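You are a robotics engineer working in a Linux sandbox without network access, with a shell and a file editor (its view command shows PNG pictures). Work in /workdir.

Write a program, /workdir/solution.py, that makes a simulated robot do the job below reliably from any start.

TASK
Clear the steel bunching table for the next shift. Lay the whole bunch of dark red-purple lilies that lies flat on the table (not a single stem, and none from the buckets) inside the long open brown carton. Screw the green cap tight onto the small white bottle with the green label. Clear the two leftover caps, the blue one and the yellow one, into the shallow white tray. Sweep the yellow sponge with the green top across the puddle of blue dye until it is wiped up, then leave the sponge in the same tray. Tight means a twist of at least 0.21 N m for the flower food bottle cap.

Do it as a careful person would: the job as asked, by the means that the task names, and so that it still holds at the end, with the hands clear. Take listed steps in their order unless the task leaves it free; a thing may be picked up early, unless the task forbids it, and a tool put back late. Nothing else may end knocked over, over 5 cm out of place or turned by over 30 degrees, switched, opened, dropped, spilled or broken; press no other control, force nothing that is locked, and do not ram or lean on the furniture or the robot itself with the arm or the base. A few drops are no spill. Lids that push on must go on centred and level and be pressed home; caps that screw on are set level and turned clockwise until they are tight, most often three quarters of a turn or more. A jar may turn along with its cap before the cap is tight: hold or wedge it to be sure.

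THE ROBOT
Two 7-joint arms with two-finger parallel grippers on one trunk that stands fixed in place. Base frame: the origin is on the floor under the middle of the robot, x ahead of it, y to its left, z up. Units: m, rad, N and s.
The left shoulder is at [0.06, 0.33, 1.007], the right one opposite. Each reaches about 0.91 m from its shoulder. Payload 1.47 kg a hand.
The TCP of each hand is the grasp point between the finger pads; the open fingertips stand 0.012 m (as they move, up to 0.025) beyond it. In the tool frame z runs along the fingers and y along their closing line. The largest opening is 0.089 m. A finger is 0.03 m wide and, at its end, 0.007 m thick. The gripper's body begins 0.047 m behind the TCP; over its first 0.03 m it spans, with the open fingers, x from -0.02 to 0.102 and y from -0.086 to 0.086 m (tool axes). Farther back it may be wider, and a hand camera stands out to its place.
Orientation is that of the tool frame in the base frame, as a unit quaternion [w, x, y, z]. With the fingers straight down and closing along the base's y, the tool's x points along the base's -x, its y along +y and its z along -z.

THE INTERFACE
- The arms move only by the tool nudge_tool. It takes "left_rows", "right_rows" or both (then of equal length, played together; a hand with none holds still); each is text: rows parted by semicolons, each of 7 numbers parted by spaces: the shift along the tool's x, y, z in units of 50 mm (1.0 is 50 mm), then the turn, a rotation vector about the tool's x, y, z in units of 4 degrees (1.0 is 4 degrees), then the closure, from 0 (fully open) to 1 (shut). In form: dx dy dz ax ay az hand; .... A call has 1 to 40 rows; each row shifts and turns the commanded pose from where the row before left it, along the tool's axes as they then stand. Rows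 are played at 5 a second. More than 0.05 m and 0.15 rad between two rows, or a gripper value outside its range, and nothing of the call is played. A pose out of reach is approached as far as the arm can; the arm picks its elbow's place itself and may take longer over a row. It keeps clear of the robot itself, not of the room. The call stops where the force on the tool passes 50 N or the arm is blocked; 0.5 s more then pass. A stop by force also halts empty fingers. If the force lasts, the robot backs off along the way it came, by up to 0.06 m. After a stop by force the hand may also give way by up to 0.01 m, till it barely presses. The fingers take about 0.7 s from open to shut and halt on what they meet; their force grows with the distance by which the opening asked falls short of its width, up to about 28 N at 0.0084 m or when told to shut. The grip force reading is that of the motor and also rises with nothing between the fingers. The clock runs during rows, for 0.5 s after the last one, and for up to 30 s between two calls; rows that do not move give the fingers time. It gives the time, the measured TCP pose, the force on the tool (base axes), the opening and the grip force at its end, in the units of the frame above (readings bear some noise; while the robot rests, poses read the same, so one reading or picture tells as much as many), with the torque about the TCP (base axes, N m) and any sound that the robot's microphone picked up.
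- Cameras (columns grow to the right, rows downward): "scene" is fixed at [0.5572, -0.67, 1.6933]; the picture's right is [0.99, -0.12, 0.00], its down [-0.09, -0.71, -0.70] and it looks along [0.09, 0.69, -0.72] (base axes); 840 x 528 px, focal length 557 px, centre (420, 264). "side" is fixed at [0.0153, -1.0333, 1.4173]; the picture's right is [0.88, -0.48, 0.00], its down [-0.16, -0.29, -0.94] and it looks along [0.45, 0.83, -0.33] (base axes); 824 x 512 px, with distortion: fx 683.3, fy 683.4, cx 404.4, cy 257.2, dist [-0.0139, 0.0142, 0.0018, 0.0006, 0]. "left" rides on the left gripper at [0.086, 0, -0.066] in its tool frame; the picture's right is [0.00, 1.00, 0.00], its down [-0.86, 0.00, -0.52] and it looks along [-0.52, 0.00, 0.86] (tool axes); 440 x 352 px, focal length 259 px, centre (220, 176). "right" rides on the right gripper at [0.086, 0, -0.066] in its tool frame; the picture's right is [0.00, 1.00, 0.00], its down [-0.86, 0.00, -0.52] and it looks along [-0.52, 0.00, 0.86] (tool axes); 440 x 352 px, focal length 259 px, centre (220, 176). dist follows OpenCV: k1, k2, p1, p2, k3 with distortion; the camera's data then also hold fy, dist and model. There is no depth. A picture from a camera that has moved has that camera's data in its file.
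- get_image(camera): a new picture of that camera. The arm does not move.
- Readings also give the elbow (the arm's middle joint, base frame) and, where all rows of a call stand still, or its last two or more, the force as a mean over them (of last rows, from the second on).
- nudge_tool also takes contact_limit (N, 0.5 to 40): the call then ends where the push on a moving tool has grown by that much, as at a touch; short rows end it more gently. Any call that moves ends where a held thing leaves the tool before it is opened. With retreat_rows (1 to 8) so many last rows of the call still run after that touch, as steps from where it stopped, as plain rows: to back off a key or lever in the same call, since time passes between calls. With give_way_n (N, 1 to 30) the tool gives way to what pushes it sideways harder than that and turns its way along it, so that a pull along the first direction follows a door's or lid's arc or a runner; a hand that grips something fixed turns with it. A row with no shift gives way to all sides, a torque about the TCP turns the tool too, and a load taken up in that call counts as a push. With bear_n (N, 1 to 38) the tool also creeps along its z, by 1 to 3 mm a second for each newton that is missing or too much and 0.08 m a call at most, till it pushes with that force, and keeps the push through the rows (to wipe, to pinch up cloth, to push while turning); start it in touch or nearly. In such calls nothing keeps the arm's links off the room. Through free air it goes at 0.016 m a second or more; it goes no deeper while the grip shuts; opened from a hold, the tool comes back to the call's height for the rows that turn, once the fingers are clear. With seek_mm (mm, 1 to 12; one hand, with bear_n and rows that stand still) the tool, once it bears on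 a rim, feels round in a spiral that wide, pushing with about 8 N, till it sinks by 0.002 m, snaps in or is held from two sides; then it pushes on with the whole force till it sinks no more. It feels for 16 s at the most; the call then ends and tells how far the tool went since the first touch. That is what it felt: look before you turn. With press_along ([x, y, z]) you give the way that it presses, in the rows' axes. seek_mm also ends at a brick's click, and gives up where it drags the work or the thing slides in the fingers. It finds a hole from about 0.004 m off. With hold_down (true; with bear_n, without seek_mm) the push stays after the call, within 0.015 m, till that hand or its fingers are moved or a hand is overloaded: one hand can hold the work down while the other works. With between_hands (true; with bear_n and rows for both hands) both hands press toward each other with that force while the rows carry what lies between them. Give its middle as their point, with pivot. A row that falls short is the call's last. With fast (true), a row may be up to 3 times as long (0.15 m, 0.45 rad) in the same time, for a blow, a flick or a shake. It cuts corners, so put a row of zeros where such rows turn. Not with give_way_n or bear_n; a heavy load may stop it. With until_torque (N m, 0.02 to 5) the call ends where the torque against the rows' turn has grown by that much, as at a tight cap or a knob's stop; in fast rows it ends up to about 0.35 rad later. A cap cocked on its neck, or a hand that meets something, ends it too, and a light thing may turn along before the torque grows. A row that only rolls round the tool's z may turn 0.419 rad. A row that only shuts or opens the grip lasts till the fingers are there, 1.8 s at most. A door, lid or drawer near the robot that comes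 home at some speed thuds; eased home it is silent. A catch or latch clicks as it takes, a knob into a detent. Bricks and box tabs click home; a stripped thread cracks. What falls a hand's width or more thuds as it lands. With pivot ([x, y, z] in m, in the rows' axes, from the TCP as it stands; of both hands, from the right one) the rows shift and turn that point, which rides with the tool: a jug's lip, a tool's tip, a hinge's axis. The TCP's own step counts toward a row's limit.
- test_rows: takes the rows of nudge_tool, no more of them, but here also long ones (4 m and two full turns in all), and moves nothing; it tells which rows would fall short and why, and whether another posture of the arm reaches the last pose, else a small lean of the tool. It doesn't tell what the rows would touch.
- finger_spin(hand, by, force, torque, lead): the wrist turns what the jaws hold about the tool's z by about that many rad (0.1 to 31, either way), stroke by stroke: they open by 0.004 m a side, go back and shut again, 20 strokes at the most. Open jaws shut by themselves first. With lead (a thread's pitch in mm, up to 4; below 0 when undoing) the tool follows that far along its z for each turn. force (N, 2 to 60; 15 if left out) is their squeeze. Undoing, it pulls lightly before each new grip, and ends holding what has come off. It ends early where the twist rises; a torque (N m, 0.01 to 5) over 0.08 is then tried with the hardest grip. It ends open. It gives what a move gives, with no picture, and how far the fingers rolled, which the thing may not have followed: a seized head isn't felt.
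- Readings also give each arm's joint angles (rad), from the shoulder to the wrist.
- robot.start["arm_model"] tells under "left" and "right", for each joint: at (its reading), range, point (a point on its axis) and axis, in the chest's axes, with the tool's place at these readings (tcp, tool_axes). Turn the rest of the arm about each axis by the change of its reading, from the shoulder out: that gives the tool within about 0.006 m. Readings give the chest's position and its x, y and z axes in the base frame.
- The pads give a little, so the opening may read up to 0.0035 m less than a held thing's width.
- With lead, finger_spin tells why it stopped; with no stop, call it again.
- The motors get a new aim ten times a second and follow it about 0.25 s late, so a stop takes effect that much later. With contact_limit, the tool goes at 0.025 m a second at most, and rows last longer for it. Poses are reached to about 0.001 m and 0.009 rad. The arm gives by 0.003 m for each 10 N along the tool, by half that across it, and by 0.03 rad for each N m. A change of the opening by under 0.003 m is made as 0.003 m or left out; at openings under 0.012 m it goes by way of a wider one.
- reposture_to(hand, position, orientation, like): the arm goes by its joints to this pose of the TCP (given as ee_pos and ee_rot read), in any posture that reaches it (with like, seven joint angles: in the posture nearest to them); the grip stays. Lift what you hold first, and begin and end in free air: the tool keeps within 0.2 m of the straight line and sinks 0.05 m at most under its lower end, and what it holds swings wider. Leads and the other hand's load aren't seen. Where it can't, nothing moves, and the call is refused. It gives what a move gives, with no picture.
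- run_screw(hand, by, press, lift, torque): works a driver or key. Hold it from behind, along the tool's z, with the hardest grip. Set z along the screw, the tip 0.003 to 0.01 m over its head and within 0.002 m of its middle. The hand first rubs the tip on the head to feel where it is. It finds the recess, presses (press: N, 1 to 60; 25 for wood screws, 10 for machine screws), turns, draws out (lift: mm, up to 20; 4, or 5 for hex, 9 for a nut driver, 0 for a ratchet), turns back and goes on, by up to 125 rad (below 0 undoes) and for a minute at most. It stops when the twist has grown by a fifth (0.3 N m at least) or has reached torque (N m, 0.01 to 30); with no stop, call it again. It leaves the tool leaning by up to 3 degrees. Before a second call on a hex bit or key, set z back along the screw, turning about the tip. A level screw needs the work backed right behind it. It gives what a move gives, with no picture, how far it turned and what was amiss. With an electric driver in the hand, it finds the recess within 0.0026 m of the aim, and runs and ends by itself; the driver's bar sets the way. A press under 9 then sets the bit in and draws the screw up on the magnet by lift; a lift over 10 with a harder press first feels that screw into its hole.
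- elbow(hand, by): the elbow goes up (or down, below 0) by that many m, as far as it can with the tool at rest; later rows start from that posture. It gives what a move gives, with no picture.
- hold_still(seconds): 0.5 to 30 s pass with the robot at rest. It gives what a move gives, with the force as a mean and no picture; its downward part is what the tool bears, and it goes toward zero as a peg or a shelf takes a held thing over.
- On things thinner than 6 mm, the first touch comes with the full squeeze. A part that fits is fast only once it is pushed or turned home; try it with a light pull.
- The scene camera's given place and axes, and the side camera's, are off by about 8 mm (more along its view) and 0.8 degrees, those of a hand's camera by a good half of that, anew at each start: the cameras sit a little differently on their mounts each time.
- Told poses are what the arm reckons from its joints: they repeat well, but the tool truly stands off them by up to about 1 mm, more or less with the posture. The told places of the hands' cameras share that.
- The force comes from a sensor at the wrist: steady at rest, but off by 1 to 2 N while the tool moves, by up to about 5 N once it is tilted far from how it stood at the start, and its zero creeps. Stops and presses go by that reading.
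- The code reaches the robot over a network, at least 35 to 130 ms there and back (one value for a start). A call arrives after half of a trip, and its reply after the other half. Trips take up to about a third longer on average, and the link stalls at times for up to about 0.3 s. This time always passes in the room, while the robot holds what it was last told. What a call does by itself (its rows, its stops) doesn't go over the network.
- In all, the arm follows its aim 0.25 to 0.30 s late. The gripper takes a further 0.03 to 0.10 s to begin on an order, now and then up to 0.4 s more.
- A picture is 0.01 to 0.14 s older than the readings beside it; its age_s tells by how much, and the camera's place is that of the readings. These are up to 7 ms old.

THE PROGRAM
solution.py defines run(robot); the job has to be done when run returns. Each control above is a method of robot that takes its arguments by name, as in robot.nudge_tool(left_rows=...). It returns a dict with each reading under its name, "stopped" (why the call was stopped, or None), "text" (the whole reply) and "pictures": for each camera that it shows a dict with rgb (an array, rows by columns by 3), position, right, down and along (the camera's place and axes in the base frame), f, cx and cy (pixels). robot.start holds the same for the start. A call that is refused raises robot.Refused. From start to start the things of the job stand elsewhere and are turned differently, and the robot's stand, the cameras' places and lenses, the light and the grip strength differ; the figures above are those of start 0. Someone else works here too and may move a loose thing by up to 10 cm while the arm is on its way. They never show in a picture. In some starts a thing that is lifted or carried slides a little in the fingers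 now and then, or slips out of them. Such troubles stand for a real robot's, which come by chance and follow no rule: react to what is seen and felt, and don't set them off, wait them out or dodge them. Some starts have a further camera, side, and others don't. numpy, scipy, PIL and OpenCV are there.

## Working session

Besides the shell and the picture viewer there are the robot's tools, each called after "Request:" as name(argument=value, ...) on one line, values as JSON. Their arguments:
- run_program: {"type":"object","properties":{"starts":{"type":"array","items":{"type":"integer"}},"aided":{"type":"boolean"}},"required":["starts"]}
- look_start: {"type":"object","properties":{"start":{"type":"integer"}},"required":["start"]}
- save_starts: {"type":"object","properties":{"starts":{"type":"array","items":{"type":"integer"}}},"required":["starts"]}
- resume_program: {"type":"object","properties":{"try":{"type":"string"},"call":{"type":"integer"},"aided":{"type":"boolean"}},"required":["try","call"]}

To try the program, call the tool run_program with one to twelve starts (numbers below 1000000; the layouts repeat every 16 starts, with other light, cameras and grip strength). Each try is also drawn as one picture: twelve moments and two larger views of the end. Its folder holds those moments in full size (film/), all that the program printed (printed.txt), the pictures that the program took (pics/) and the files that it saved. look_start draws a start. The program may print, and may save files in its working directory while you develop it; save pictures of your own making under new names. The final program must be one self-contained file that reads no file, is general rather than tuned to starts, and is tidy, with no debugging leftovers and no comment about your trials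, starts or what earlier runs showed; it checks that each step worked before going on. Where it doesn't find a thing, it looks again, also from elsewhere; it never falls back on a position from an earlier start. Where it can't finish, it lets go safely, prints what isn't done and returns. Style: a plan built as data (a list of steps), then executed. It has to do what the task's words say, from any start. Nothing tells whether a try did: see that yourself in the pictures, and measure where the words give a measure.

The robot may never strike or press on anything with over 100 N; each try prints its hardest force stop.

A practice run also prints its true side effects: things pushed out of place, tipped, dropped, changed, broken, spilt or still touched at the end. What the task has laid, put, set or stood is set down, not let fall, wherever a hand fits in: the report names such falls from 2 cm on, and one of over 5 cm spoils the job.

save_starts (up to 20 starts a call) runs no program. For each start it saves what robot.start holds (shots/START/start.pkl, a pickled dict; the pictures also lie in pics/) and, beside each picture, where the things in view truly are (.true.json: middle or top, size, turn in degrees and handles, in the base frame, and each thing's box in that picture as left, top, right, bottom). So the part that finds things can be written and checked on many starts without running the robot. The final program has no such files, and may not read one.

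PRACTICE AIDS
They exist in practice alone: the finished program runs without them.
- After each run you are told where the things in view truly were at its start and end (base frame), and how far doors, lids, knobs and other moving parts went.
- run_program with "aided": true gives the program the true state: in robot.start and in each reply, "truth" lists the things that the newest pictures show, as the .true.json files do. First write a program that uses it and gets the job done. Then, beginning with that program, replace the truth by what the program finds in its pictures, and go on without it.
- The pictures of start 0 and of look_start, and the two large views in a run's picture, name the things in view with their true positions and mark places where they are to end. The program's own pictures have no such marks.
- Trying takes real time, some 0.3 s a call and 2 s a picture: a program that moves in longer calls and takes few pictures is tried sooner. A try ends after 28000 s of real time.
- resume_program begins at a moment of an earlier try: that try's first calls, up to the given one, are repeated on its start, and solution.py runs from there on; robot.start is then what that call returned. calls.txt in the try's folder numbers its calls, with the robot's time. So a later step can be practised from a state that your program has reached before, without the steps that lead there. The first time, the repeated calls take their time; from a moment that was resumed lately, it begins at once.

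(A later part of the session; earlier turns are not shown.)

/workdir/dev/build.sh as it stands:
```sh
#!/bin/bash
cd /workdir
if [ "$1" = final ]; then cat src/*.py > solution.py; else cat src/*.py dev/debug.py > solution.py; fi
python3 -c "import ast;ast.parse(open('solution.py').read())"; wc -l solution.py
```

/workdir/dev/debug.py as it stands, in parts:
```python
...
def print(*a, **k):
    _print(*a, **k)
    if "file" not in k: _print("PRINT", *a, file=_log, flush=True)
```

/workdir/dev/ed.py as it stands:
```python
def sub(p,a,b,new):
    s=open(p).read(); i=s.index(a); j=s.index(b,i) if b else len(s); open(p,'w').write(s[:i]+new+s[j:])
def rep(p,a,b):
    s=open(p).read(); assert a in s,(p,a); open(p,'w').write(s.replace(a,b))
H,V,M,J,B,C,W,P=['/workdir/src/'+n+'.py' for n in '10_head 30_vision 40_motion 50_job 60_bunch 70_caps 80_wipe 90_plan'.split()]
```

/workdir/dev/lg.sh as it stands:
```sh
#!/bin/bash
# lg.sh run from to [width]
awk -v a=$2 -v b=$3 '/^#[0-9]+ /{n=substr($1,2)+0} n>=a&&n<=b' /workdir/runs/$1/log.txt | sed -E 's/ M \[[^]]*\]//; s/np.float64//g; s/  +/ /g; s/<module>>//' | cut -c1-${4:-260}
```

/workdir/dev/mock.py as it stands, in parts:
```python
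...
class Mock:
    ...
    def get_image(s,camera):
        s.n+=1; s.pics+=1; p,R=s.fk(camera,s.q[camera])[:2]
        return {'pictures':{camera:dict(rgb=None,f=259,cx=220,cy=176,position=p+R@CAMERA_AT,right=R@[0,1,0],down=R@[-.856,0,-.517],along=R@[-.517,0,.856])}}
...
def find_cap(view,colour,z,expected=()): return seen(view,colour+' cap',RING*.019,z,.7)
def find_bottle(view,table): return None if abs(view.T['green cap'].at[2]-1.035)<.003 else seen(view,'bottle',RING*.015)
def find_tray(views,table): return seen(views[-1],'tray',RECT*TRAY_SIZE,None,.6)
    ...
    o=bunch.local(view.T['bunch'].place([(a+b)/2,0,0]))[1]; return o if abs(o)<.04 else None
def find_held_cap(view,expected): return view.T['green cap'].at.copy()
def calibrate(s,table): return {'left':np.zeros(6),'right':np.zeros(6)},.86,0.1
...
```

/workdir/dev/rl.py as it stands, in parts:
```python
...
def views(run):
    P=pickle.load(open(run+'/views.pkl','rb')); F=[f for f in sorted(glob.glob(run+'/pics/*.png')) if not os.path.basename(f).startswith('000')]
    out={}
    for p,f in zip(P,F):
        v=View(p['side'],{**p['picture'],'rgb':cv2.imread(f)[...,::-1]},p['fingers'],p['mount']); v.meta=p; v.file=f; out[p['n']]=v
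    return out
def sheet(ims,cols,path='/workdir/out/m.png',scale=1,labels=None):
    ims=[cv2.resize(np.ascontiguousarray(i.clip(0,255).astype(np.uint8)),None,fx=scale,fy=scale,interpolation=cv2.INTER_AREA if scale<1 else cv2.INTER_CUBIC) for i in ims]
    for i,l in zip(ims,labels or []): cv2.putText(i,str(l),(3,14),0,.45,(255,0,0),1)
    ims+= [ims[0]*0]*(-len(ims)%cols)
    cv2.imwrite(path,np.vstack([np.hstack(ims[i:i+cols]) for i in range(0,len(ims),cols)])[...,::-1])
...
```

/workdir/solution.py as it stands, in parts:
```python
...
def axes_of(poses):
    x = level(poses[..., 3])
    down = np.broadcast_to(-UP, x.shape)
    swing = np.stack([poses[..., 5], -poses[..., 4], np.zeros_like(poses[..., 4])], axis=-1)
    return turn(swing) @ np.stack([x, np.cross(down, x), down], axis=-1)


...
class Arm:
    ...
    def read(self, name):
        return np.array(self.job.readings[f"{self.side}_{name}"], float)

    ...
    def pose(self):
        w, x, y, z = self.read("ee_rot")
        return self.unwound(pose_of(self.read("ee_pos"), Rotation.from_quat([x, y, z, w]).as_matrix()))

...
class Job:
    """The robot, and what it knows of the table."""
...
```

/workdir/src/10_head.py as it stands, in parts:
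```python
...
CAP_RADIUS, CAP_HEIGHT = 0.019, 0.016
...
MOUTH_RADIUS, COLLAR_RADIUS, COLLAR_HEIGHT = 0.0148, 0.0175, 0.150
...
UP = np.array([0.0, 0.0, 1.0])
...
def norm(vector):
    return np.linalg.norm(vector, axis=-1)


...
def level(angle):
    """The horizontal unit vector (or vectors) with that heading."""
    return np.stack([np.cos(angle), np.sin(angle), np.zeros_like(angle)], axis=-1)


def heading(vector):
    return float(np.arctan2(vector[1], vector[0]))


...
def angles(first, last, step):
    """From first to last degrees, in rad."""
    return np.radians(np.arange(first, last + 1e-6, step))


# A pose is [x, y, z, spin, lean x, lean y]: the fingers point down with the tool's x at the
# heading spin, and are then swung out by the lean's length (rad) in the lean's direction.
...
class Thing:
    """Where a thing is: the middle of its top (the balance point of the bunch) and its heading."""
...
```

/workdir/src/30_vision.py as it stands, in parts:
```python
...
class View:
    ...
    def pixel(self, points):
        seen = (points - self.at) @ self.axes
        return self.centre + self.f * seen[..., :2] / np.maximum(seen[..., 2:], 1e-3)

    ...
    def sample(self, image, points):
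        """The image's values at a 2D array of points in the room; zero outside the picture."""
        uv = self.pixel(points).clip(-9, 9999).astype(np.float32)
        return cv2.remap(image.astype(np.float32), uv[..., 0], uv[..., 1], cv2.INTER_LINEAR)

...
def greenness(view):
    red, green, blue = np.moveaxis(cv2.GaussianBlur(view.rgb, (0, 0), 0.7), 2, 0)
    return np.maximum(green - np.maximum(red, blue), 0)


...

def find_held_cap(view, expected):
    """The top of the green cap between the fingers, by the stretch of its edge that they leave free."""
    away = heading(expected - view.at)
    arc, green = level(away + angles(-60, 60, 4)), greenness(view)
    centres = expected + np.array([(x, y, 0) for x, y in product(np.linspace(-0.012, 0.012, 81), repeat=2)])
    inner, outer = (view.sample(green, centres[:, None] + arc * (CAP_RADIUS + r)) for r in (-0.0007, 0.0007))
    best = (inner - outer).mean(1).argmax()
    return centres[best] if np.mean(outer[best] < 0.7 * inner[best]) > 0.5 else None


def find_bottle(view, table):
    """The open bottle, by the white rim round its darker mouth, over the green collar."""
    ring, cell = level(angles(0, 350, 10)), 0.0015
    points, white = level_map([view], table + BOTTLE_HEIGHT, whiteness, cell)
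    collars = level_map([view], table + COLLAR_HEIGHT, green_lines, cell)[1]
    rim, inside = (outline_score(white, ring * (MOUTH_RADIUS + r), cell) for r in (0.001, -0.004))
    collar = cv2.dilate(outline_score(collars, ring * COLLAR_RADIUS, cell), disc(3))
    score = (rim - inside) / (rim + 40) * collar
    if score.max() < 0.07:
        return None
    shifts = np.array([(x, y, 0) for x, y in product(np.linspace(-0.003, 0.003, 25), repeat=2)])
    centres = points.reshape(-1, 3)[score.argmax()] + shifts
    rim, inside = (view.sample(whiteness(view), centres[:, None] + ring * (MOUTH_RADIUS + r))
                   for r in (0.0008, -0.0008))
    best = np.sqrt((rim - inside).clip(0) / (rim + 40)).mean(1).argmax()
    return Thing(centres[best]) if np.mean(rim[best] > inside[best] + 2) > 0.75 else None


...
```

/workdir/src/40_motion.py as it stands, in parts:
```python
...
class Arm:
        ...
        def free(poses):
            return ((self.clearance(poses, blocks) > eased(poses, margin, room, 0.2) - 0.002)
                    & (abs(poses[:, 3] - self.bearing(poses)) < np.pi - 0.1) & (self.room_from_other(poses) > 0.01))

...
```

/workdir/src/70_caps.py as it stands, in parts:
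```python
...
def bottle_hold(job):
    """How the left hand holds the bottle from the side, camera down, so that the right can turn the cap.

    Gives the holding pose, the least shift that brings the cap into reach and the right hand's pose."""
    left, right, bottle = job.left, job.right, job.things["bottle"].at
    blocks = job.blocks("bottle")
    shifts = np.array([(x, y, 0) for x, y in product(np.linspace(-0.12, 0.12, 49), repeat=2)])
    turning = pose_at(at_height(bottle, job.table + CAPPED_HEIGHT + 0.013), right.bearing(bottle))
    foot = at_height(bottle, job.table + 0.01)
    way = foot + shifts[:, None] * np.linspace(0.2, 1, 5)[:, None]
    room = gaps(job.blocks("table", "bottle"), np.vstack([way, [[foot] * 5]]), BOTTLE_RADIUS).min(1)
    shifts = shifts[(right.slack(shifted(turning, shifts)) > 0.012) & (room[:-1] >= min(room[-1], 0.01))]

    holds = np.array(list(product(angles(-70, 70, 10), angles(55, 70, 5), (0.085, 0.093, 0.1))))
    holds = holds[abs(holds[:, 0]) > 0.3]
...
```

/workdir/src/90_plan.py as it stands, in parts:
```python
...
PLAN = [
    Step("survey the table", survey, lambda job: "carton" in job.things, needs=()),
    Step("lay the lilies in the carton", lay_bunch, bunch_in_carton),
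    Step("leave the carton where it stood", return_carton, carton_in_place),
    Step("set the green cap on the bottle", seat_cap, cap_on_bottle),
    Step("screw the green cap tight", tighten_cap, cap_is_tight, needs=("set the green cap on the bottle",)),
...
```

```bash
cd /workdir; dev/lg.sh 012_start27 40 110 270 | sed -E 's/ q \[.*\] el \[[^]]*\]//' | grep -v "'by': 0.2"
```

```text
#41 t73.9 survey>look_from>go>move right n8 p [ 0.52 -0.121 1.22 0.002 0.664 0.001] sl0.171 F [0.7, 0.8, -0.4] w 0.0888 0.1 
#42 LOOK right
 calibrate -> ({'left': array([ 0.0024, 0.0023, 0. , 0.0101, 0.0064, -0.0043]), 'right': array([-0.0039, 0.0036, 0.0042, -0.0017, -0.0002, 0.0034])}, (0.8613816013374419), (0.18736806866340316)) 0.1s
 saw | tray [ 0.628 -0.36 ] 0
 saw | blue cap [0.7199 0.1404] 0 | bunch [0.5978 0.4015] -88
 saw | green cap [ 0.7093 -0.0593] 0 | blue cap [0.7197 0.1403] 0 | yellow cap [0.7196 0.0403] 0 | sponge [ 0.5363 -0.1036] 94
 saw | green cap [ 0.709 -0.0601] 0 | blue cap [0.7193 0.1396] 0 | yellow cap [0.7194 0.0397] 0
 saw | green cap [ 0.7099 -0.0591] 0 | blue cap [0.72 0.1397] 0 | yellow cap [0.7197 0.0399] 0 | sponge [ 0.5402 -0.1041] 95
 saw | green cap [ 0.709 -0.0592] 0 | blue cap [0.7188 0.1397] 0 | yellow cap [0.7191 0.0399] 0 | sponge [ 0.5383 -0.1037] 94
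 saw | green cap [ 0.7102 -0.0588] 0 | blue cap [0.7207 0.1407] 0 | yellow cap [0.7208 0.0407] 0
 saw | green cap [ 0.7108 -0.0585] 0 | yellow cap [0.7207 0.0411] 0 | sponge [ 0.5395 -0.1029] 95
 saw | green cap [ 0.71 -0.0586] 0 | blue cap [0.7197 0.141 ] 0 | yellow cap [0.7199 0.0409] 0 | bottle [0.6355 0.1635] 0
 saw | green cap [ 0.7095 -0.0589] 0 | blue cap [0.7197 0.14 ] 0 | yellow cap [0.7195 0.0404] 0
 saw | green cap [ 0.7099 -0.0594] 0 | blue cap [0.7203 0.1405] 0 | bottle [ 0.731 -0.1885] 0
 saw | green cap [ 0.7091 -0.0594] 0 | blue cap [0.7194 0.1407] 0 | yellow cap [0.7197 0.0406] 0 | bottle [ 0.7305 -0.188 ] 0 | sponge [ 0.536 -0.104] 95 | tray [ 0.628 -0.357] 0
 find_carton -> Thing(at=array([ 0.8995, -0.0999, 0.9864]), yaw=(1.5719677862984431)) 1.4s
===== survey the table True 73.9
===== lay the lilies in the carton
 choose_lay -> Lay(behind=0.09, pitch=(0.09999999999958199), pose=array([ 0.8857, 0.0649, 0.9682, -1.6449, 0.7402, -0.2455]), gap=(0.06805309122089065)) 0.8s
 room_to_draw -> 0.038 0.0s
 room_to_draw -> 0.038 0.0s
#43 t97.6 lay_bunch>nudge_carton>grip left n2 p [0.4 0.45 1.218 0.002 0.664 0.005] sl0.254 F [-0.1, 0.0, -0.1] w 0.0196 0.0 
#45 t102.4 lay_bunch>nudge_carton>go>move left n12 p [ 0.625 0.232 1.222 0.025 0.611 -0.017] sl0.122 F [0.2, -0.1, 0.4] w 0.0196 0.1 
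#46 t105.6 lay_bunch>nudge_carton>go>move left n12 p [ 0.818 0.12 1.037 -0.004 0.493 -0.001] sl0.005 F [-0.1, 0.3, 0.0] w 0.0196 0.1 
#47 t108.0 lay_bunch>nudge_carton>move left n2 {'contact_limit': 3} p [0.819 0.121 0.994 0.004 0.493 0.003] sl0.018 F [0.3, 0.1, 0.6] w 0.0196 0.0 
#48 t110.6 lay_bunch>nudge_carton left n2 {'contact_limit': 8} p [0.778 0.119 0.994 0.006 0.483 0.001] sl0.053 F [0.4, -0.3, -0.2] w 0.0196 0.0 STOP touch {'stopped in row 2 (left hand)': "the force on the tool 
#49 t111.8 lay_bunch>nudge_carton>move left n3 p [0.79 0.119 1.043 0.006 0.483 0.001] sl0.026 F [0.4, -0.1, 0.1] w 0.0196 0.0 
#50 t113.4 lay_bunch>nudge_carton>grip left n2 p [0.79 0.119 1.044 0.004 0.483 0.001] sl0.026 F [0.6, 0.0, 0.2] w 0.0888 0.0 
#51 t116.7 look_from>park>go>move right n13 p [ 0.4 -0.451 1.216 0.004 0.664 0.01 ] sl0.254 F [0.1, 0.4, -0.3] w 0.0888 0.0 
#52 t118.9 see_carton>look_from>go>move left n8 p [ 0.7 0.001 1.201 -0.004 0.732 0. ] sl0.034 F [0.4, 0.0, -0.2] w 0.0888 0.2 
#53 LOOK left | openton [0.88, -0.095, 0.922] -87.0 
 find_carton -> Thing(at=array([ 0.8789, -0.0954, 0.9864]), yaw=(1.6192487789433885)) 1.4s
 choose_lay -> Lay(behind=0.09, pitch=(0.09999999999995678), pose=array([ 0.8854, 0.0716, 0.918 , -1.6789, 0.6834, -0.2665]), gap=(0.01763372371695414)) 1.1s
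 room_to_draw -> 0.0 0.0s
#54 t123.7 locate>look_from>go>move left n8 p [ 0.569 0.18 1.21 -0.004 0.702 0.001] sl0.178 F [0.2, -0.3, 0.2] w 0.0888 0.0 
#55 t125.9 locate>look_from>go>move left n8 p [ 0.439 0.361 1.223 0.006 0.66 -0.004] sl0.247 F [0.0, -0.1, 0.7] w 0.0888 0.1 
#56 LOOK left
 saw | bunch [0.5974 0.4047] -88 | yellow cap [0.7202 0.0406] 0 | blue cap [0.7199 0.1407] 0
#57 t128.8 lay_bunch>take_bunch>grip left n2 p [ 0.44 0.362 1.222 0.006 0.656 -0.004] sl0.246 F [0.0, -0.2, 0.3] w 0.0639 0.0 
#58 t131.4 lay_bunch>take_bunch>go>move left n10 p [ 0.521 0.433 1.089 -0.805 0.41 -0.1 ] sl0.229 F [0.0, 0.2, 0.4] w 0.0639 0.0 
#60 t134.7 lay_bunch>take_bunch>go>move left n9 p [ 0.593 0.495 0.968 -1.534 0.182 -0.195] sl0.153 F [0.3, -0.4, 0.5] w 0.0639 0.0 
#61 LOOK left
 stems_offset -> 0.0010000000000000009 0.0s
#62 t138.3 lay_bunch>take_bunch left n3 {'contact_limit': 4} p [ 0.594 0.496 0.898 -1.534 0.184 -0.188] sl0.175 F [0.5, 0.3, 0.6] w 0.0639 0.1 
#63 t139.7 lay_bunch>take_bunch>grip left n2 p [ 0.594 0.496 0.898 -1.537 0.186 -0.185] sl0.176 F [0.3, 0.2, 0.9] w 0.0276 27.6 
#64 t141.4 lay_bunch>move left n4 p [ 0.593 0.497 0.928 -1.534 0.181 -0.194] sl0.166 F [0.3, 0.5, -2.1] w 0.0276 28.2 
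#66 t147.2 lay_bunch>go>move left n14 p [ 0.514 0.363 0.986 -1.245 0.307 -0.298] sl0.278 F [0.5, 0.0, -2.5] w 0.0265 27.8 
#67 t150.5 lay_bunch>go>move left n13 p [ 0.658 0.195 1.036 -1.156 0.295 -0.281] sl0.135 F [0.1, 0.1, -2.1] w 0.0265 28.0 
#68 t153.8 lay_bunch>go>move left n13 p [ 0.776 0.079 1.068 -1.273 0.403 -0.267] sl0.019 F [0.4, 0.2, -2.3] w 0.0265 27.6 
#69 t157.8 lay_bunch>go>move left n13 p [ 0.866 0.079 1.026 -1.675 0.68 -0.266] sl0.008 F [0.4, 0.0, -2.7] w 0.0265 28.0 
#70 t159.2 lay_bunch>move left n4 p [ 0.875 0.074 0.978 -1.677 0.679 -0.263] sl0.006 F [0.6, 0.1, -2.2] w 0.0265 28.3 
#71 t161.7 lay_bunch>lower left n2 {'contact_limit': 4.0} p [ 0.883 0.073 0.943 -1.661 0.696 -0.291] sl0.007 F [0.3, 0.2, -2.3] w 0.0265 28.1 STOP touch {'stopped in row 2 (left hand)': "the force on the tool 
PRINT To lay the lilies in the carton: the bunch met something on the way down
#72 t162.7 free_hands>free_hand>let_go>grip right n2 p [ 0.4 -0.451 1.216 0.002 0.664 0.007] sl0.254 F [0.1, 0.2, -0.3] w 0.0888 0.0 
#73 t166.5 free_hands>free_hand>go>move left n12 p [ 0.779 0.092 1.08 -1.787 0.691 -0.314] sl0.080 F [1.4, -0.4, -0.6] w 0.0269 27.9 
#74 t169.5 free_hands>free_hand>go>move left n12 p [ 0.665 0.221 1.053 -1.793 0.628 -0.254] sl0.202 F [0.3, -0.6, -2.4] w 0.0265 27.6 
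#75 t172.5 free_hands>free_hand>go>move left n12 p [ 0.615 0.415 0.976 -1.674 0.58 -0.263] sl0.248 F [0.6, 0.1, -2.2] w 0.0265 28.0 
#76 t175.6 free_hands>free_hand>go>move left n12 p [ 0.594 0.496 0.929 -1.527 0.189 -0.197] sl0.167 F [1.1, -0.4, 0.7] w 0.0265 27.7 
#77 t177.2 free_hands>free_hand>set_down>lower left n1 {'contact_limit': 4.0} p [ 0.593 0.497 0.904 -1.537 0.183 -0.186] sl0.174 F [1.0, 0.7, 0.8] w 0.0265 27.5 
#78 t178.6 free_hands>free_hand>set_down>lower left n10 {'contact_limit': 2.5} p [ 0.593 0.497 0.902 -1.537 0.182 -0.19 ] sl0.174 F [0.4, 0.8, 1.0] w 0.0265 28.4 STOP touch {'stopped in row 4 (left hand)': "
#79 t180.8 free_hands>free_hand>set_down>let_go>grip left n2 p [ 0.592 0.498 0.901 -1.544 0.181 -0.176] sl0.176 F [0.3, 0.1, 0.2] w 0.052 0.0 
#80 t182.0 free_hands>free_hand>set_down>move left n2 p [ 0.592 0.497 0.96 -1.544 0.181 -0.176] sl0.157 F [0.7, 0.0, 0.3] w 0.052 0.1 
#81 t184.6 free_hand>park>go>move left n10 p [ 0.491 0.472 1.095 -0.736 0.441 -0.084] sl0.242 F [0.2, 0.0, 0.5] w 0.052 0.0 
#82 t187.0 free_hand>park>go>move left n9 p [0.401 0.45 1.218 0. 0.658 0.002] sl0.252 F [0.4, 0.0, 0.4] w 0.052 0.0 
#83 t188.1 free_hands>free_hand>let_go>grip right n2 p [ 0.4 -0.451 1.216 0.002 0.664 0.007] sl0.254 F [0.0, 0.3, -0.2] w 0.0888 0.2 
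 choose_lay -> Lay(behind=0.09, pitch=(0.09999999999995678), pose=array([ 0.8854, 0.0716, 0.918 , -1.6789, 0.6834, -0.2665]), gap=(0.01763372371695414)) 1.1s
 room_to_draw -> 0.0 0.0s
 room_to_draw -> 0.0 0.0s
#84 t190.6 locate>look_from>go>move left n4 p [ 0.439 0.365 1.222 0.002 0.664 -0.001] sl0.248 F [0.3, 0.0, 0.5] w 0.052 0.1 
#85 LOOK left | alstnch [0.606, 0.374, 0.9] -87.0 6 | openton [0.882, -0.097, 0.922] -87.0 | flowtle [0.627, -0.147, 0.9] 58.0 86 | sponnge [0.528, -0.098, 0.876] 
 saw | bunch [0.6036 0.4047] -86 | yellow cap [0.7201 0.0406] 0 | blue cap [0.7197 0.1409] 0
#86 t193.4 lay_bunch>take_bunch>grip left n2 p [ 0.44 0.365 1.222 0.002 0.664 -0.003] sl0.248 F [0.5, 0.1, 0.5] w 0.0639 0.0 
#87 t196.1 lay_bunch>take_bunch>go>move left n10 p [ 0.523 0.434 1.089 -0.794 0.419 -0.099] sl0.230 F [0.2, -0.3, 0.6] w 0.0639 0.1 
#88 t198.5 lay_bunch>take_bunch>go>move left n9 p [ 0.596 0.496 0.968 -1.501 0.184 -0.185] sl0.152 F [0.3, -0.2, 1.2] w 0.0639 0.0 
#89 LOOK left
 stems_offset -> 0.0010000000000000009 0.0s
#90 t202.0 lay_bunch>take_bunch left n3 {'contact_limit': 4} p [ 0.598 0.496 0.898 -1.509 0.188 -0.193] sl0.173 F [0.6, 0.0, 0.5] w 0.0639 0.1 
#91 t203.4 lay_bunch>take_bunch>grip left n2 p [ 0.598 0.495 0.898 -1.512 0.187 -0.193] sl0.173 F [-0.3, 0.0, 0.8] w 0.0276 28.1 
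#92 t204.8 lay_bunch>move left n4 p [ 0.597 0.496 0.928 -1.509 0.189 -0.189] sl0.165 F [-0.2, 0.0, -2.1] w 0.0276 27.8 
#93 t208.5 lay_bunch>go>move left n13 p [ 0.656 0.292 1.005 -1.581 0.496 -0.282] sl0.202 F [0.2, 0.2, -2.5] w 0.0276 27.2 
#94 t211.5 lay_bunch>go>move left n12 p [ 0.711 0.102 1.074 -1.652 0.776 -0.358] sl0.163 F [0.6, 0.4, -2.3] w 0.0276 28.0 
#95 t214.6 lay_bunch>go>move left n12 p [ 0.865 0.078 1.026 -1.674 0.688 -0.259] sl0.009 F [0.1, 0.1, -1.6] w 0.0276 28.0 
#96 t216.1 lay_bunch>move left n4 p [ 0.875 0.075 0.977 -1.677 0.681 -0.262] sl0.007 F [0.6, -0.2, -2.1] w 0.0276 27.7 
#97 t219.1 lay_bunch>lower left n2 {'contact_limit': 4.0} p [ 0.885 0.071 0.923 -1.677 0.681 -0.262] sl0.003 F [0.3, -0.2, -2.6] w 0.0276 27.7 
#98 t222.3 lay_bunch>lower left n9 {'contact_limit': 2.5} p [ 0.886 0.072 0.913 -1.685 0.684 -0.275] sl0.005 F [0.4, 0.1, -2.4] w 0.0276 27.8 
#99 t224.3 lay_bunch>let_go>grip left n2 p [ 0.886 0.071 0.913 -1.685 0.684 -0.275] sl0.004 F [0.5, 0.3, 0.1] w 0.0421 0.2 
#100 t227.2 lay_bunch>move left n11 p [ 0.861 0.082 1.041 -1.685 0.682 -0.275] sl0.010 F [0.3, -0.1, 0.8] w 0.0421 0.1 
#101 t228.7 lay_bunch>grip left n2 p [ 0.861 0.082 1.042 -1.685 0.684 -0.275] sl0.010 F [0.2, -0.1, 0.7] w 0.0888 0.0 
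#102 t231.3 see_carton>look_from>go>move left n9 p [ 0.781 0.043 1.122 -0.836 0.707 -0.135] sl0.036 F [0.3, 0.2, 0.7] w 0.0888 0.0 
#103 t233.8 see_carton>look_from>go>move left n9 p [ 0.699 0.006 1.2 -0.009 0.732 -0.003] sl0.038 F [0.7, -0.3, 0.1] w 0.0888 0.0 
#104 LOOK left | alstnch [0.9, -0.051, 0.904] -94.0 6 | openton [0.882, -0.096, 0.922] -87.0 
 find_carton -> Thing(at=array([ 0.881 , -0.097 , 0.9864]), yaw=(1.622090614160622)) 1.4s
===== lay the lilies in the carton True 233.8
===== leave the carton where it stood
#105 t236.8 return_carton>nudge_carton>grip left n2 p [ 0.699 0.006 1.2 -0.011 0.732 -0.004] sl0.038 F [0.4, -0.1, 0.3] w 0.02 0.1 
#106 t239.1 return_carton>nudge_carton>go>move left n8 p [0.72 0.114 1.007 0.055 0.871 0.047] sl0.170 F [0.4, 0.1, 0.6] w 0.02 0.1 
#107 t241.5 return_carton>nudge_carton>move left n2 {'contact_limit': 3} p [0.719 0.114 0.96 0.055 0.871 0.047] sl0.179 F [0.1, -0.1, 0.2] w 0.02 0.1 
#108 t243.8 return_carton>nudge_carton left n2 {'contact_limit': 8} p [0.762 0.118 0.961 0.055 0.871 0.047] sl0.140 F [-0.3, -0.2, 0.6] w 0.02 0.0 
#109 t245.0 return_carton>nudge_carton>move left n3 p [0.75 0.116 1.011 0.046 0.871 0.039] sl0.143 F [0.1, -0.1, 0.1] w 0.02 0.2 
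#110 t246.7 return_carton>nudge_carton>grip left n2 p [0.75 0.116 1.011 0.046 0.871 0.039] sl0.143 F [0.4, -0.1, 0.2] w 0.0888 0.0 
```

View /workdir/runs/012_start27/film.png

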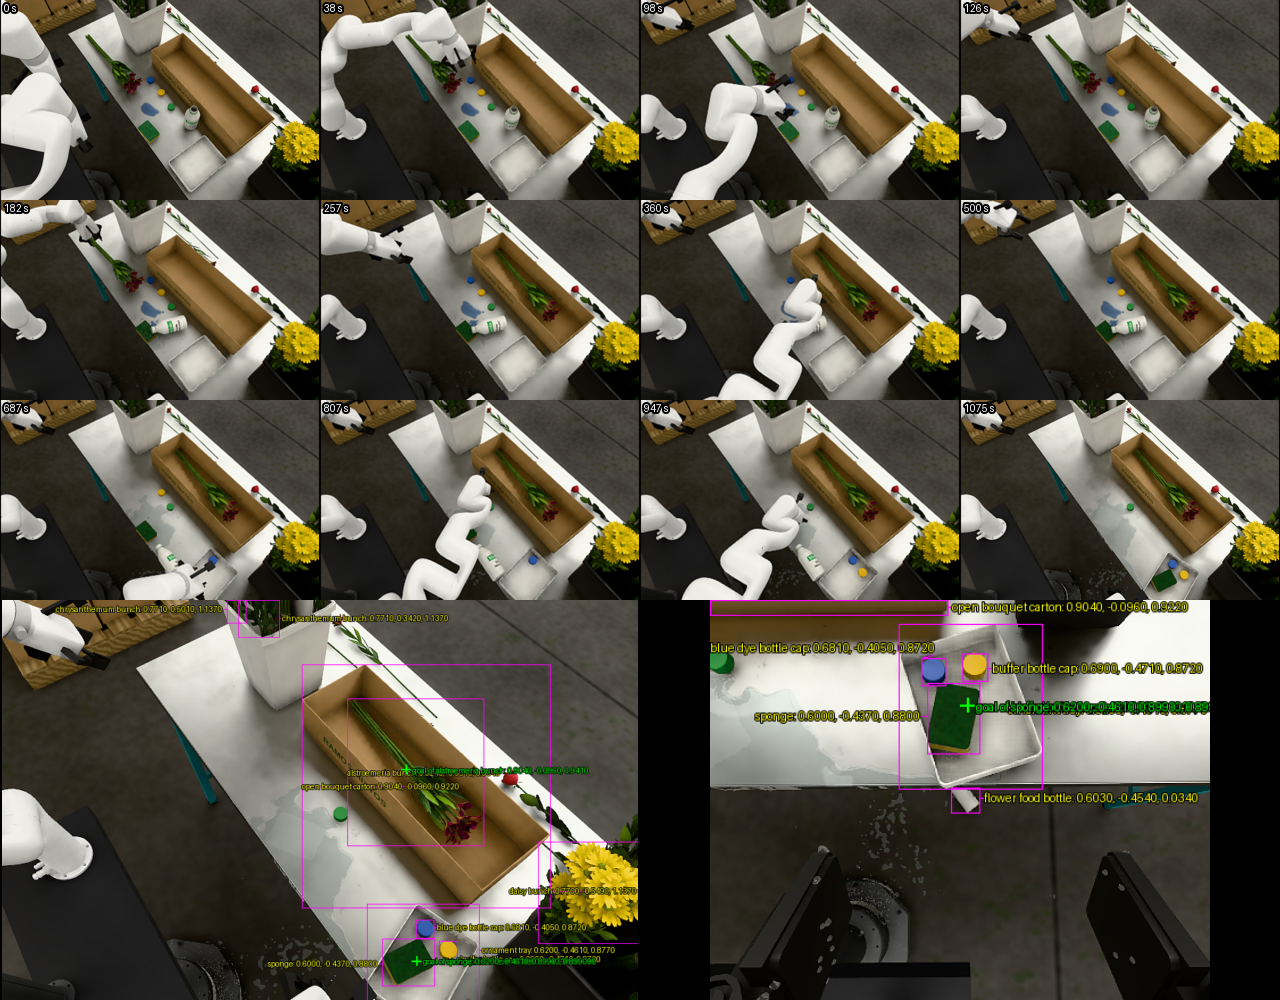

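```bash
cd /workdir && sed -n 62,72p runs/012_start27/calls.txt | cut -c1-120; grep -E "^#(4[78]|6[3-9]|7[0-3]) " runs/012_start27/log.txt | sed -E 's/ p \[[^]]*\]//; s/ el .*//' | cut -c1-220; cat > dev/e6.py <<'EOF'

def run(robot):
    job = Job(robot); arm = job.left; pose = arm.pose
    for cam in ("scene", "left"):
        for t in robot.get_image(camera=cam).get("truth") or []:
            if t["name"].startswith("alst"):
                print(cam, t, "in tool", (np.array(t["centre"]) - pose[:3]) @ axes_of(pose), pose, arm.read("grip_width"))
EOF
cat src/*.py dev/debug.py dev/e6.py > solution.py
```

```text
62 138.3 s nudge_tool
63 139.7 s nudge_tool
64 141.4 s nudge_tool
65 143.7 s elbow
66 147.2 s nudge_tool
67 150.5 s nudge_tool
68 153.8 s nudge_tool
69 157.8 s nudge_tool
70 159.2 s nudge_tool
71 161.7 s nudge_tool
72 162.7 s nudge_tool
#47 t108.0 lay_bunch>nudge_carton>move left n2 {'contact_limit': 3} sl0.018 F [0.3, 0.1, 0.6] M [-0.03, 0.08, 0.0] w 0.0196 0.0 q [0.1, 0.9, 0.4, 0.8, -0.5, 1.0, 0.5]
#48 t110.6 lay_bunch>nudge_carton left n2 {'contact_limit': 8} sl0.053 F [0.4, -0.3, -0.2] M [0.0, 0.03, 0.0] w 0.0196 0.0 q [0.0, 0.7, 0.5, 1.2, -0.6, 0.9, 0.6]
#63 t139.7 lay_bunch>take_bunch>grip left n2  sl0.176 F [0.3, 0.2, 0.9] M [0.04, 0.05, -0.07] w 0.0276 27.6 q [0.2, 0.4, -0.7, 1.9, 0.6, 0.9, -2.3]
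#64 t141.4 lay_bunch>move left n4  sl0.166 F [0.3, 0.5, -2.1] M [0.25, 0.06, -0.01] w 0.0276 28.2 q [0.2, 0.3, -0.7, 1.8, 0.6, 1.0, -2.3]
#65 t143.7 <module>>lay_bunch>go left n1 {'hand': 'left', 'by': 0.2} sl0.166 F [0.4, 0.2, -2.3] M [0.27, 0.07, -0.02] w 0.0276 28.2 q [-0.1, 0.3, -0.3, 1.9, 0.4, 1.0, -2.2]
#66 t147.2 lay_bunch>go>move left n14  sl0.278 F [0.5, 0.0, -2.5] M [0.27, 0.2, -0.02] w 0.0265 27.8 q [-0.0, -0.2, -0.2, 2.3, 0.4, 0.8, -1.7]
#67 t150.5 lay_bunch>go>move left n13  sl0.135 F [0.1, 0.1, -2.1] M [0.24, 0.15, -0.01] w 0.0265 28.0 q [0.1, 0.2, 0.0, 1.7, 0.3, 0.9, -1.1]
#68 t153.8 lay_bunch>go>move left n13  sl0.019 F [0.4, 0.2, -2.3] M [0.25, 0.18, -0.02] w 0.0265 27.6 q [0.3, 0.7, 0.0, 0.9, 0.1, 1.1, -1.0]
#69 t157.8 lay_bunch>go>move left n13  sl0.008 F [0.4, 0.0, -2.7] M [0.26, 0.07, 0.0] w 0.0265 28.0 q [0.3, 1.0, 0.1, 0.7, 0.0, 0.7, -1.4]
#70 t159.2 lay_bunch>move left n4  sl0.006 F [0.6, 0.1, -2.2] M [0.26, 0.14, -0.02] w 0.0265 28.3 q [0.3, 1.1, 0.1, 0.7, 0.0, 0.7, -1.4]
#71 t161.7 lay_bunch>lower left n2 {'contact_limit': 4.0} sl0.007 F [0.3, 0.2, -2.3] M [0.25, 0.08, -0.03] w 0.0265 28.1 q [0.3, 1.1, 0.1, 0.7, 0.0, 0.6, -1.4]
#72 t162.7 free_hands>free_hand>let_go>grip right n2  sl0.254 F [0.1, 0.2, -0.3] M [0.0, -0.03, -0.02] w 0.0888 0.0 q [0.7, -1.1, -0.5, 2.2, -0.7, 1.3, 0.3]
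#73 t166.5 free_hands>free_hand>go>move left n12  sl0.080 F [1.4, -0.4, -0.6] M [-0.35, 0.1, 0.17] w 0.0269 27.9 q [0.2, 0.5, 0.2, 1.4, 0.0, 0.5, -1.5]
```

Request:
resume_program(try="012_start27", call=65, aided=true)

```text
start 27: the program ran to its end; ended at 144 s after 2 calls; force stops 0; side effects: far bunch is still touched; sponge was laid on the spill, not wiped over it; picture: runs/013_start27/film.png
truly, at the start (base frame, m): alstroemeria bunch middle [0.599, 0.373, 0.9], turned -88.0 degrees; open bouquet carton middle [0.9, -0.1, 0.922], turned -90.0 degrees; flower food bottle middle [0.731, -0.189, 0.944], turned -9.0 degrees; blue dye bottle cap middle [0.72, 0.14, 0.868], turned -90.0 degrees; ornament tray middle [0.63, -0.36, 0.877], turned 0.0 degrees; buffer bottle cap middle [0.72, 0.04, 0.868], turned -90.0 degrees; sponge middle [0.537, -0.105, 0.876]
truly, at the end (base frame, m): alstroemeria bunch middle [0.6, 0.373, 0.931], turned -88.0 degrees; open bouquet carton middle [0.88, -0.095, 0.922], turned -87.0 degrees; flower food bottle middle [0.731, -0.189, 0.944], turned -9.0 degrees; blue dye bottle cap middle [0.72, 0.14, 0.868], turned -90.0 degrees; ornament tray middle [0.63, -0.36, 0.877], turned 0.0 degrees; buffer bottle cap middle [0.72, 0.04, 0.868], turned -90.0 degrees; sponge middle [0.537, -0.105, 0.876]; chrysanthemum bunch middle [0.771, 0.501, 1.137], turned 135.0 degrees; flower bucket middle [0.85, 0.421, 1.01], turned -90.0 degrees; chrysanthemum bunch middle [0.771, 0.342, 1.137], turned -135.0 degrees; chrysanthemum bunch middle [0.93, 0.501, 1.137], turned 45.0 degrees; daisy bunch middle [0.77, -0.549, 1.137], turned 135.0 degrees; chrysanthemum bunch middle [0.93, 0.342, 1.137],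 turned -45.0 degrees
scene {'name': 'alstroemeria bunch', 'centre': [0.6, 0.373, 0.931], 'size': [0.545, 0.116, 0.116], 'yaw': -88.0, 'tilt': 6, 'foot_top_z': [0.845, 1.016]} in tool [0.1222 0.0001 0.0218] [ 0.5939  0.4969  0.928  -1.5337  0.1823 -0.1923] 0.0276
left {'name': 'alstroemeria bunch', 'centre': [0.6, 0.373, 0.931], 'size': [0.545, 0.116, 0.116], 'yaw': -88.0, 'tilt': 6, 'foot_top_z': [0.845, 1.016]} in tool [0.1222 0.0001 0.0218] [ 0.5939  0.4969  0.928  -1.5337  0.1823 -0.1923] 0.0276
```

Request:
resume_program(try="012_start27", call=70, aided=true)

```text
start 27: the program ran to its end; ended at 160 s after 2 calls; force stops 0; side effects: far bunch is still touched; sponge was laid on the spill, not wiped over it; picture: runs/014_start27/film.png
truly, at the start (base frame, m): alstroemeria bunch middle [0.599, 0.373, 0.9], turned -88.0 degrees; open bouquet carton middle [0.9, -0.1, 0.922], turned -90.0 degrees; flower food bottle middle [0.731, -0.189, 0.944], turned -9.0 degrees; blue dye bottle cap middle [0.72, 0.14, 0.868], turned -90.0 degrees; ornament tray middle [0.63, -0.36, 0.877], turned 0.0 degrees; buffer bottle cap middle [0.72, 0.04, 0.868], turned -90.0 degrees; sponge middle [0.537, -0.105, 0.876]
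truly, at the end (base frame, m): alstroemeria bunch middle [0.879, -0.051, 0.97], turned -91.0 degrees; open bouquet carton middle [0.88, -0.095, 0.922], turned -87.0 degrees; flower food bottle middle [0.731, -0.189, 0.944], turned -9.0 degrees; blue dye bottle cap middle [0.72, 0.14, 0.868], turned -90.0 degrees; ornament tray middle [0.63, -0.36, 0.877], turned 0.0 degrees; buffer bottle cap middle [0.72, 0.04, 0.868], turned -90.0 degrees; sponge middle [0.537, -0.105, 0.876]; medium alstroemeria stem middle [1.06, 0.247, 0.873], turned -89.0 degrees; flower food bottle cap middle [0.71, -0.06, 0.868], turned -90.0 degrees; chrysanthemum bunch middle [0.93, 0.342, 1.137], turned -45.0 degrees; chrysanthemum bunch middle [0.771, 0.342, 1.137], turned -135.0 degrees; flower bucket middle [0.85, 0.421, 1.01], turned -90.0 degrees; daisy bunch middle [0.77, -0.549, 1.137], turned 135.0 degrees
scene {'name': 'alstroemeria bunch', 'centre': [0.879, -0.051, 0.97], 'size': [0.545, 0.116, 0.116], 'yaw': -91.0, 'tilt': 39, 'foot_top_z': [0.888, 1.053]} in tool [ 0.1191 -0.0008  0.0388] [ 0.8749  0.074   0.9774 -1.6814  0.6802 -0.2693] 0.0265
left {'name': 'alstroemeria bunch', 'centre': [0.879, -0.051, 0.97], 'size': [0.545, 0.116, 0.116], 'yaw': -91.0, 'tilt': 39, 'foot_top_z': [0.888, 1.053]} in tool [ 0.1191 -0.0008  0.0388] [ 0.8749  0.074   0.9774 -1.6814  0.6802 -0.2693] 0.0265
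```

```bash
cd /workdir && dev/build.sh
grep -n "PRINT" -B6 runs/012_start20/log.txt | sed -E 's/ q \[.*//' | cut -c1-200 | head -8; grep "LOOK" runs/012_start27/log.txt | head -12 | cut -c1-16 | tr '\n' ' '
```

```text
1605 solution.py
138-#102 t222.0 seat_cap>take_cap>take>move left n2  p [ 0.71   0.049  0.908 -1.462  0.086 -0.78 ] sl0.080 F [2.1, -0.4, 0.5] M [0.09, 0.21, -0.22] w 0.0372 19.8
139-#103 t225.0 seat_cap>go>move left n11  p [ 0.707  0.049  0.974 -1.067  0.342 -0.617] sl0.116 F [1.2, 0.2, 0.2] M [-0.01, 0.13, -0.12] w 0.0372 19.4
140-#104 t227.8 seat_cap>go>move left n10  p [ 0.706  0.045  1.032 -0.658  0.598 -0.447] sl0.138 F [0.4, 0.6, 0.0] M [-0.08, 0.03, -0.09] w 0.0372 19.7
141-#105 t230.5 seat_cap>go>move left n10  p [ 0.632 -0.007  1.083 -0.532  0.67  -0.398] sl0.170 F [0.2, 0.9, 0.1] M [-0.12, 0.01, -0.11] w 0.0372 19.2
142-#106 LOOK left | flowcap [0.64, -0.013, 1.058] -34.0 1
143-    saw | bottle [ 0.6783 -0.035 ] 0
144:PRINT To set the green cap on the bottle: the green cap does not sit level in the fingers
--
#7 LOOK right |  #8 LOOK left #12 LOOK left |  #15 LOOK left |  #19 LOOK left |  #23 LOOK left #26 LOOK left #31 LOOK right #34 LOOK right #37 LOOK right #39 LOOK right #42 LOOK right 
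```

```bash
cd /workdir && cat > /tmp/a.py <<'EOF'
exec(open('dev/rl.py').read())
A=views('runs/012_start20'); Bv=views('runs/012_start27')
v=Bv[34]; im=v.rgb.copy(); u=v.pixel(np.array([.6355,.1635,1.029])); cv2.circle(im,[int(x) for x in u],22,(255,0,0),1)
a=A[106]; i2=a.rgb.copy()
for p in a.pixel(np.array([.64,-.013,1.066])+.019*level(angles(0,350,10))): cv2.circle(i2,[int(x) for x in p],0,(255,0,0),1)
sheet([im,i2],2,scale=1.3)
EOF
python3 /tmp/a.py
```

```text
(no output)
```

View /workdir/out/m.png

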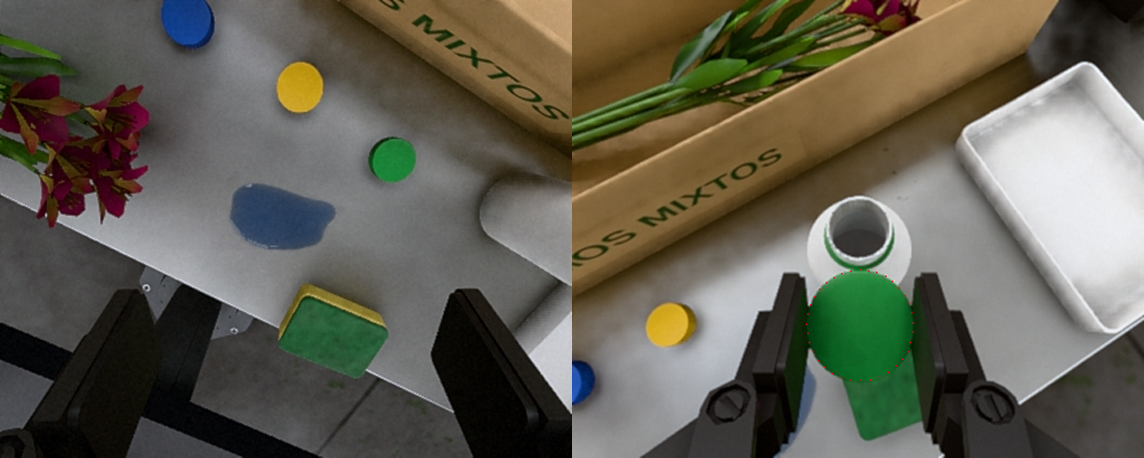

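```bash
cd /workdir && cat > /tmp/e.py <<'EOF'
exec(open('dev/ed.py').read())
sub(V,"def find_held_cap(","def find_bottle(",'''def find_held_cap(view, expected):
    """The top of the green cap between the fingers, by the two stretches of outline that they leave free."""
    far = level(heading(expected - view.at) + angles(-55, 55, 5))
    outward = np.vstack([far, -far])
    outline = CAP_RADIUS * outward - CAP_HEIGHT * np.repeat([0, 1], len(far))[:, None] * UP
    centres = expected + grid(0.012, 81)
    inner, outer = (view.sample(greenness(view), centres[:, None] + outline + r * outward) for r in (-0.0007, 0.0007))
    best = (inner - outer).mean(1).argmax()
    return centres[best] if np.mean(outer[best] < 0.7 * inner[best]) > 0.4 else None


''')
sub(V,"    shifts = np.array([(x, y, 0) for x, y in product(np.linspace(-0.003","    rim, inside = (view.sample(whiteness",'''    centres = points.reshape(-1, 3)[score.argmax()] + grid(0.003, 25)
''')
rep(V,'''    return Thing(centres[best]) if np.mean(rim[best] > inside[best] + 2) > 0.75 else None
''','''    colourless = view.sample(view.hsv[..., 1], (centres[best] + ring * 0.7 * MOUTH_RADIUS)[None])[0] < 70
    return Thing(centres[best]) if np.mean(colourless & (rim[best] > inside[best] + 2)) > 0.75 else None
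''')
rep(H,'''# A pose is''','''def grid(reach, count):
    """Level offsets that fill a square."""
    return np.array([(x, y, 0) for x, y in product(np.linspace(-reach, reach, count), repeat=2)])


# A pose is''')
rep(C,"np.array([(x, y, 0) for x, y in product(np.linspace(-0.12, 0.12, 49), repeat=2)])","grid(0.12, 49)")
EOF
python3 /tmp/e.py; cat > dev/vb.py <<'EOF'
"""bottle + held cap finders vs truth: vb.py globs"""
import sys; A=sys.argv[1:]; sys.argv=sys.argv[:1]
exec(open('/workdir/dev/rl.py').read()); cv2.setNumThreads(1)
for r in sorted(sum([glob.glob('/workdir/runs/'+a) for a in A],[])):
    T={}; out=[]; n=0
    for k,v in views(r).items():
        for t in v.meta['truth'] or []:
            if 'centre' in t: T[t['name']]=np.array(t['centre'])
        if 'cap_on_bottle' in v.meta['who']: break
        b=find_bottle(v,v.meta['table'])
        if b:
            e=norm((b.at-T['flower food bottle'])[:2]); n+=1
            if e>.004: out.append(f'FALSE#{k} {e:.3f}')
        if v.meta['who'][-1]=='seat_cap':
            c=T['flower food bottle cap']; f=find_held_cap(v,c+[.002,-.001,.008+v.meta['table']-.86])
            out.append(f'rel err {(1000*((b.at-f)-(T["flower food bottle"]-c)))[:2].round(1)}' if b and f is not None else f'MISS#{k} {bool(b)} {f}')
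    print(r[14:],n,*out,flush=True)
EOF
(timeout 500 python3 dev/vb.py '010*' '011*' > out/a.txt &) ; timeout 500 python3 dev/vb.py '012*' > out/b.txt; sleep 25; cat out/a.txt out/b.txt
```

```text
010_start0 3 rel err [ 0.3 -0.1]
010_start11 5 rel err [-0.8 -0.5]
010_start12 4 rel err [ 0.5 -1.3]
010_start4 5 FALSE#55 0.012 FALSE#58 0.013 rel err [ 0.3 -0.9]
011_start1 3 FALSE#44 0.006 FALSE#46 0.005 rel err [0.5 0.5]
011_start10 5 rel err [0.1 0.1]
011_start13 5 FALSE#13 0.005 rel err [0.6 0.1]
011_start14 5 FALSE#12 0.005 FALSE#46 0.005 rel err [-0.   0.5]
011_start15 4 FALSE#11 0.010 FALSE#45 0.008 FALSE#47 0.010 rel err [ 0.  -0.5]
011_start2 4 FALSE#41 0.005 rel err [0.7 0.1]
011_start3 3 FALSE#52 0.010 FALSE#54 0.005 rel err [-0.5 -0.7]
011_start5 5 FALSE#50 0.006 FALSE#52 0.007 rel err [-0.   0.2]
011_start6 3 rel err [0.  0.2]
011_start7 5 FALSE#11 0.011 FALSE#41 0.006 rel err [ 0.2 -0.8]
011_start8 5 rel err [0.  0.3]
011_start9 5 FALSE#34 0.005 FALSE#41 0.004 rel err [ 0.5 -0.3]
012_start16 5 FALSE#13 0.005 FALSE#46 0.005 rel err [0.9 0.2]
012_start17 3 rel err [ 0.8 -0.7]
012_start18 5 rel err [-0.1 -0.1]
012_start19 4 FALSE#44 0.008 FALSE#46 0.006 rel err [0.4 0.3]
012_start20 8 FALSE#43 0.004 FALSE#48 0.006 FALSE#50 0.006 rel err [-1.4 -0.9] rel err [ 0.1 -0. ]
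012_start21 5 FALSE#11 0.004 FALSE#42 0.006 FALSE#44 0.004 rel err [ 0.3 -0.4]
012_start22 5 FALSE#12 0.004 FALSE#47 0.007 rel err [0.3 0. ]
012_start23 5 FALSE#12 0.006 rel err [ 0.7 -0.6]
012_start24 3 rel err [0.5 0.2]
012_start25 6 FALSE#11 0.006 FALSE#37 0.008 FALSE#42 0.006 FALSE#44 0.010 rel err [0.5 0.1]
012_start26 5 FALSE#11 0.008 FALSE#44 0.005 rel err [ 0.6 -0.7]
012_start27 1 FALSE#39 0.005 MISS#127 False [ 0.6859 -0.1962  1.0694] MISS#172 False [ 0.6872 -0.1965  1.0674] MISS#215 False [ 0.6872 -0.1968  1.0674]
```

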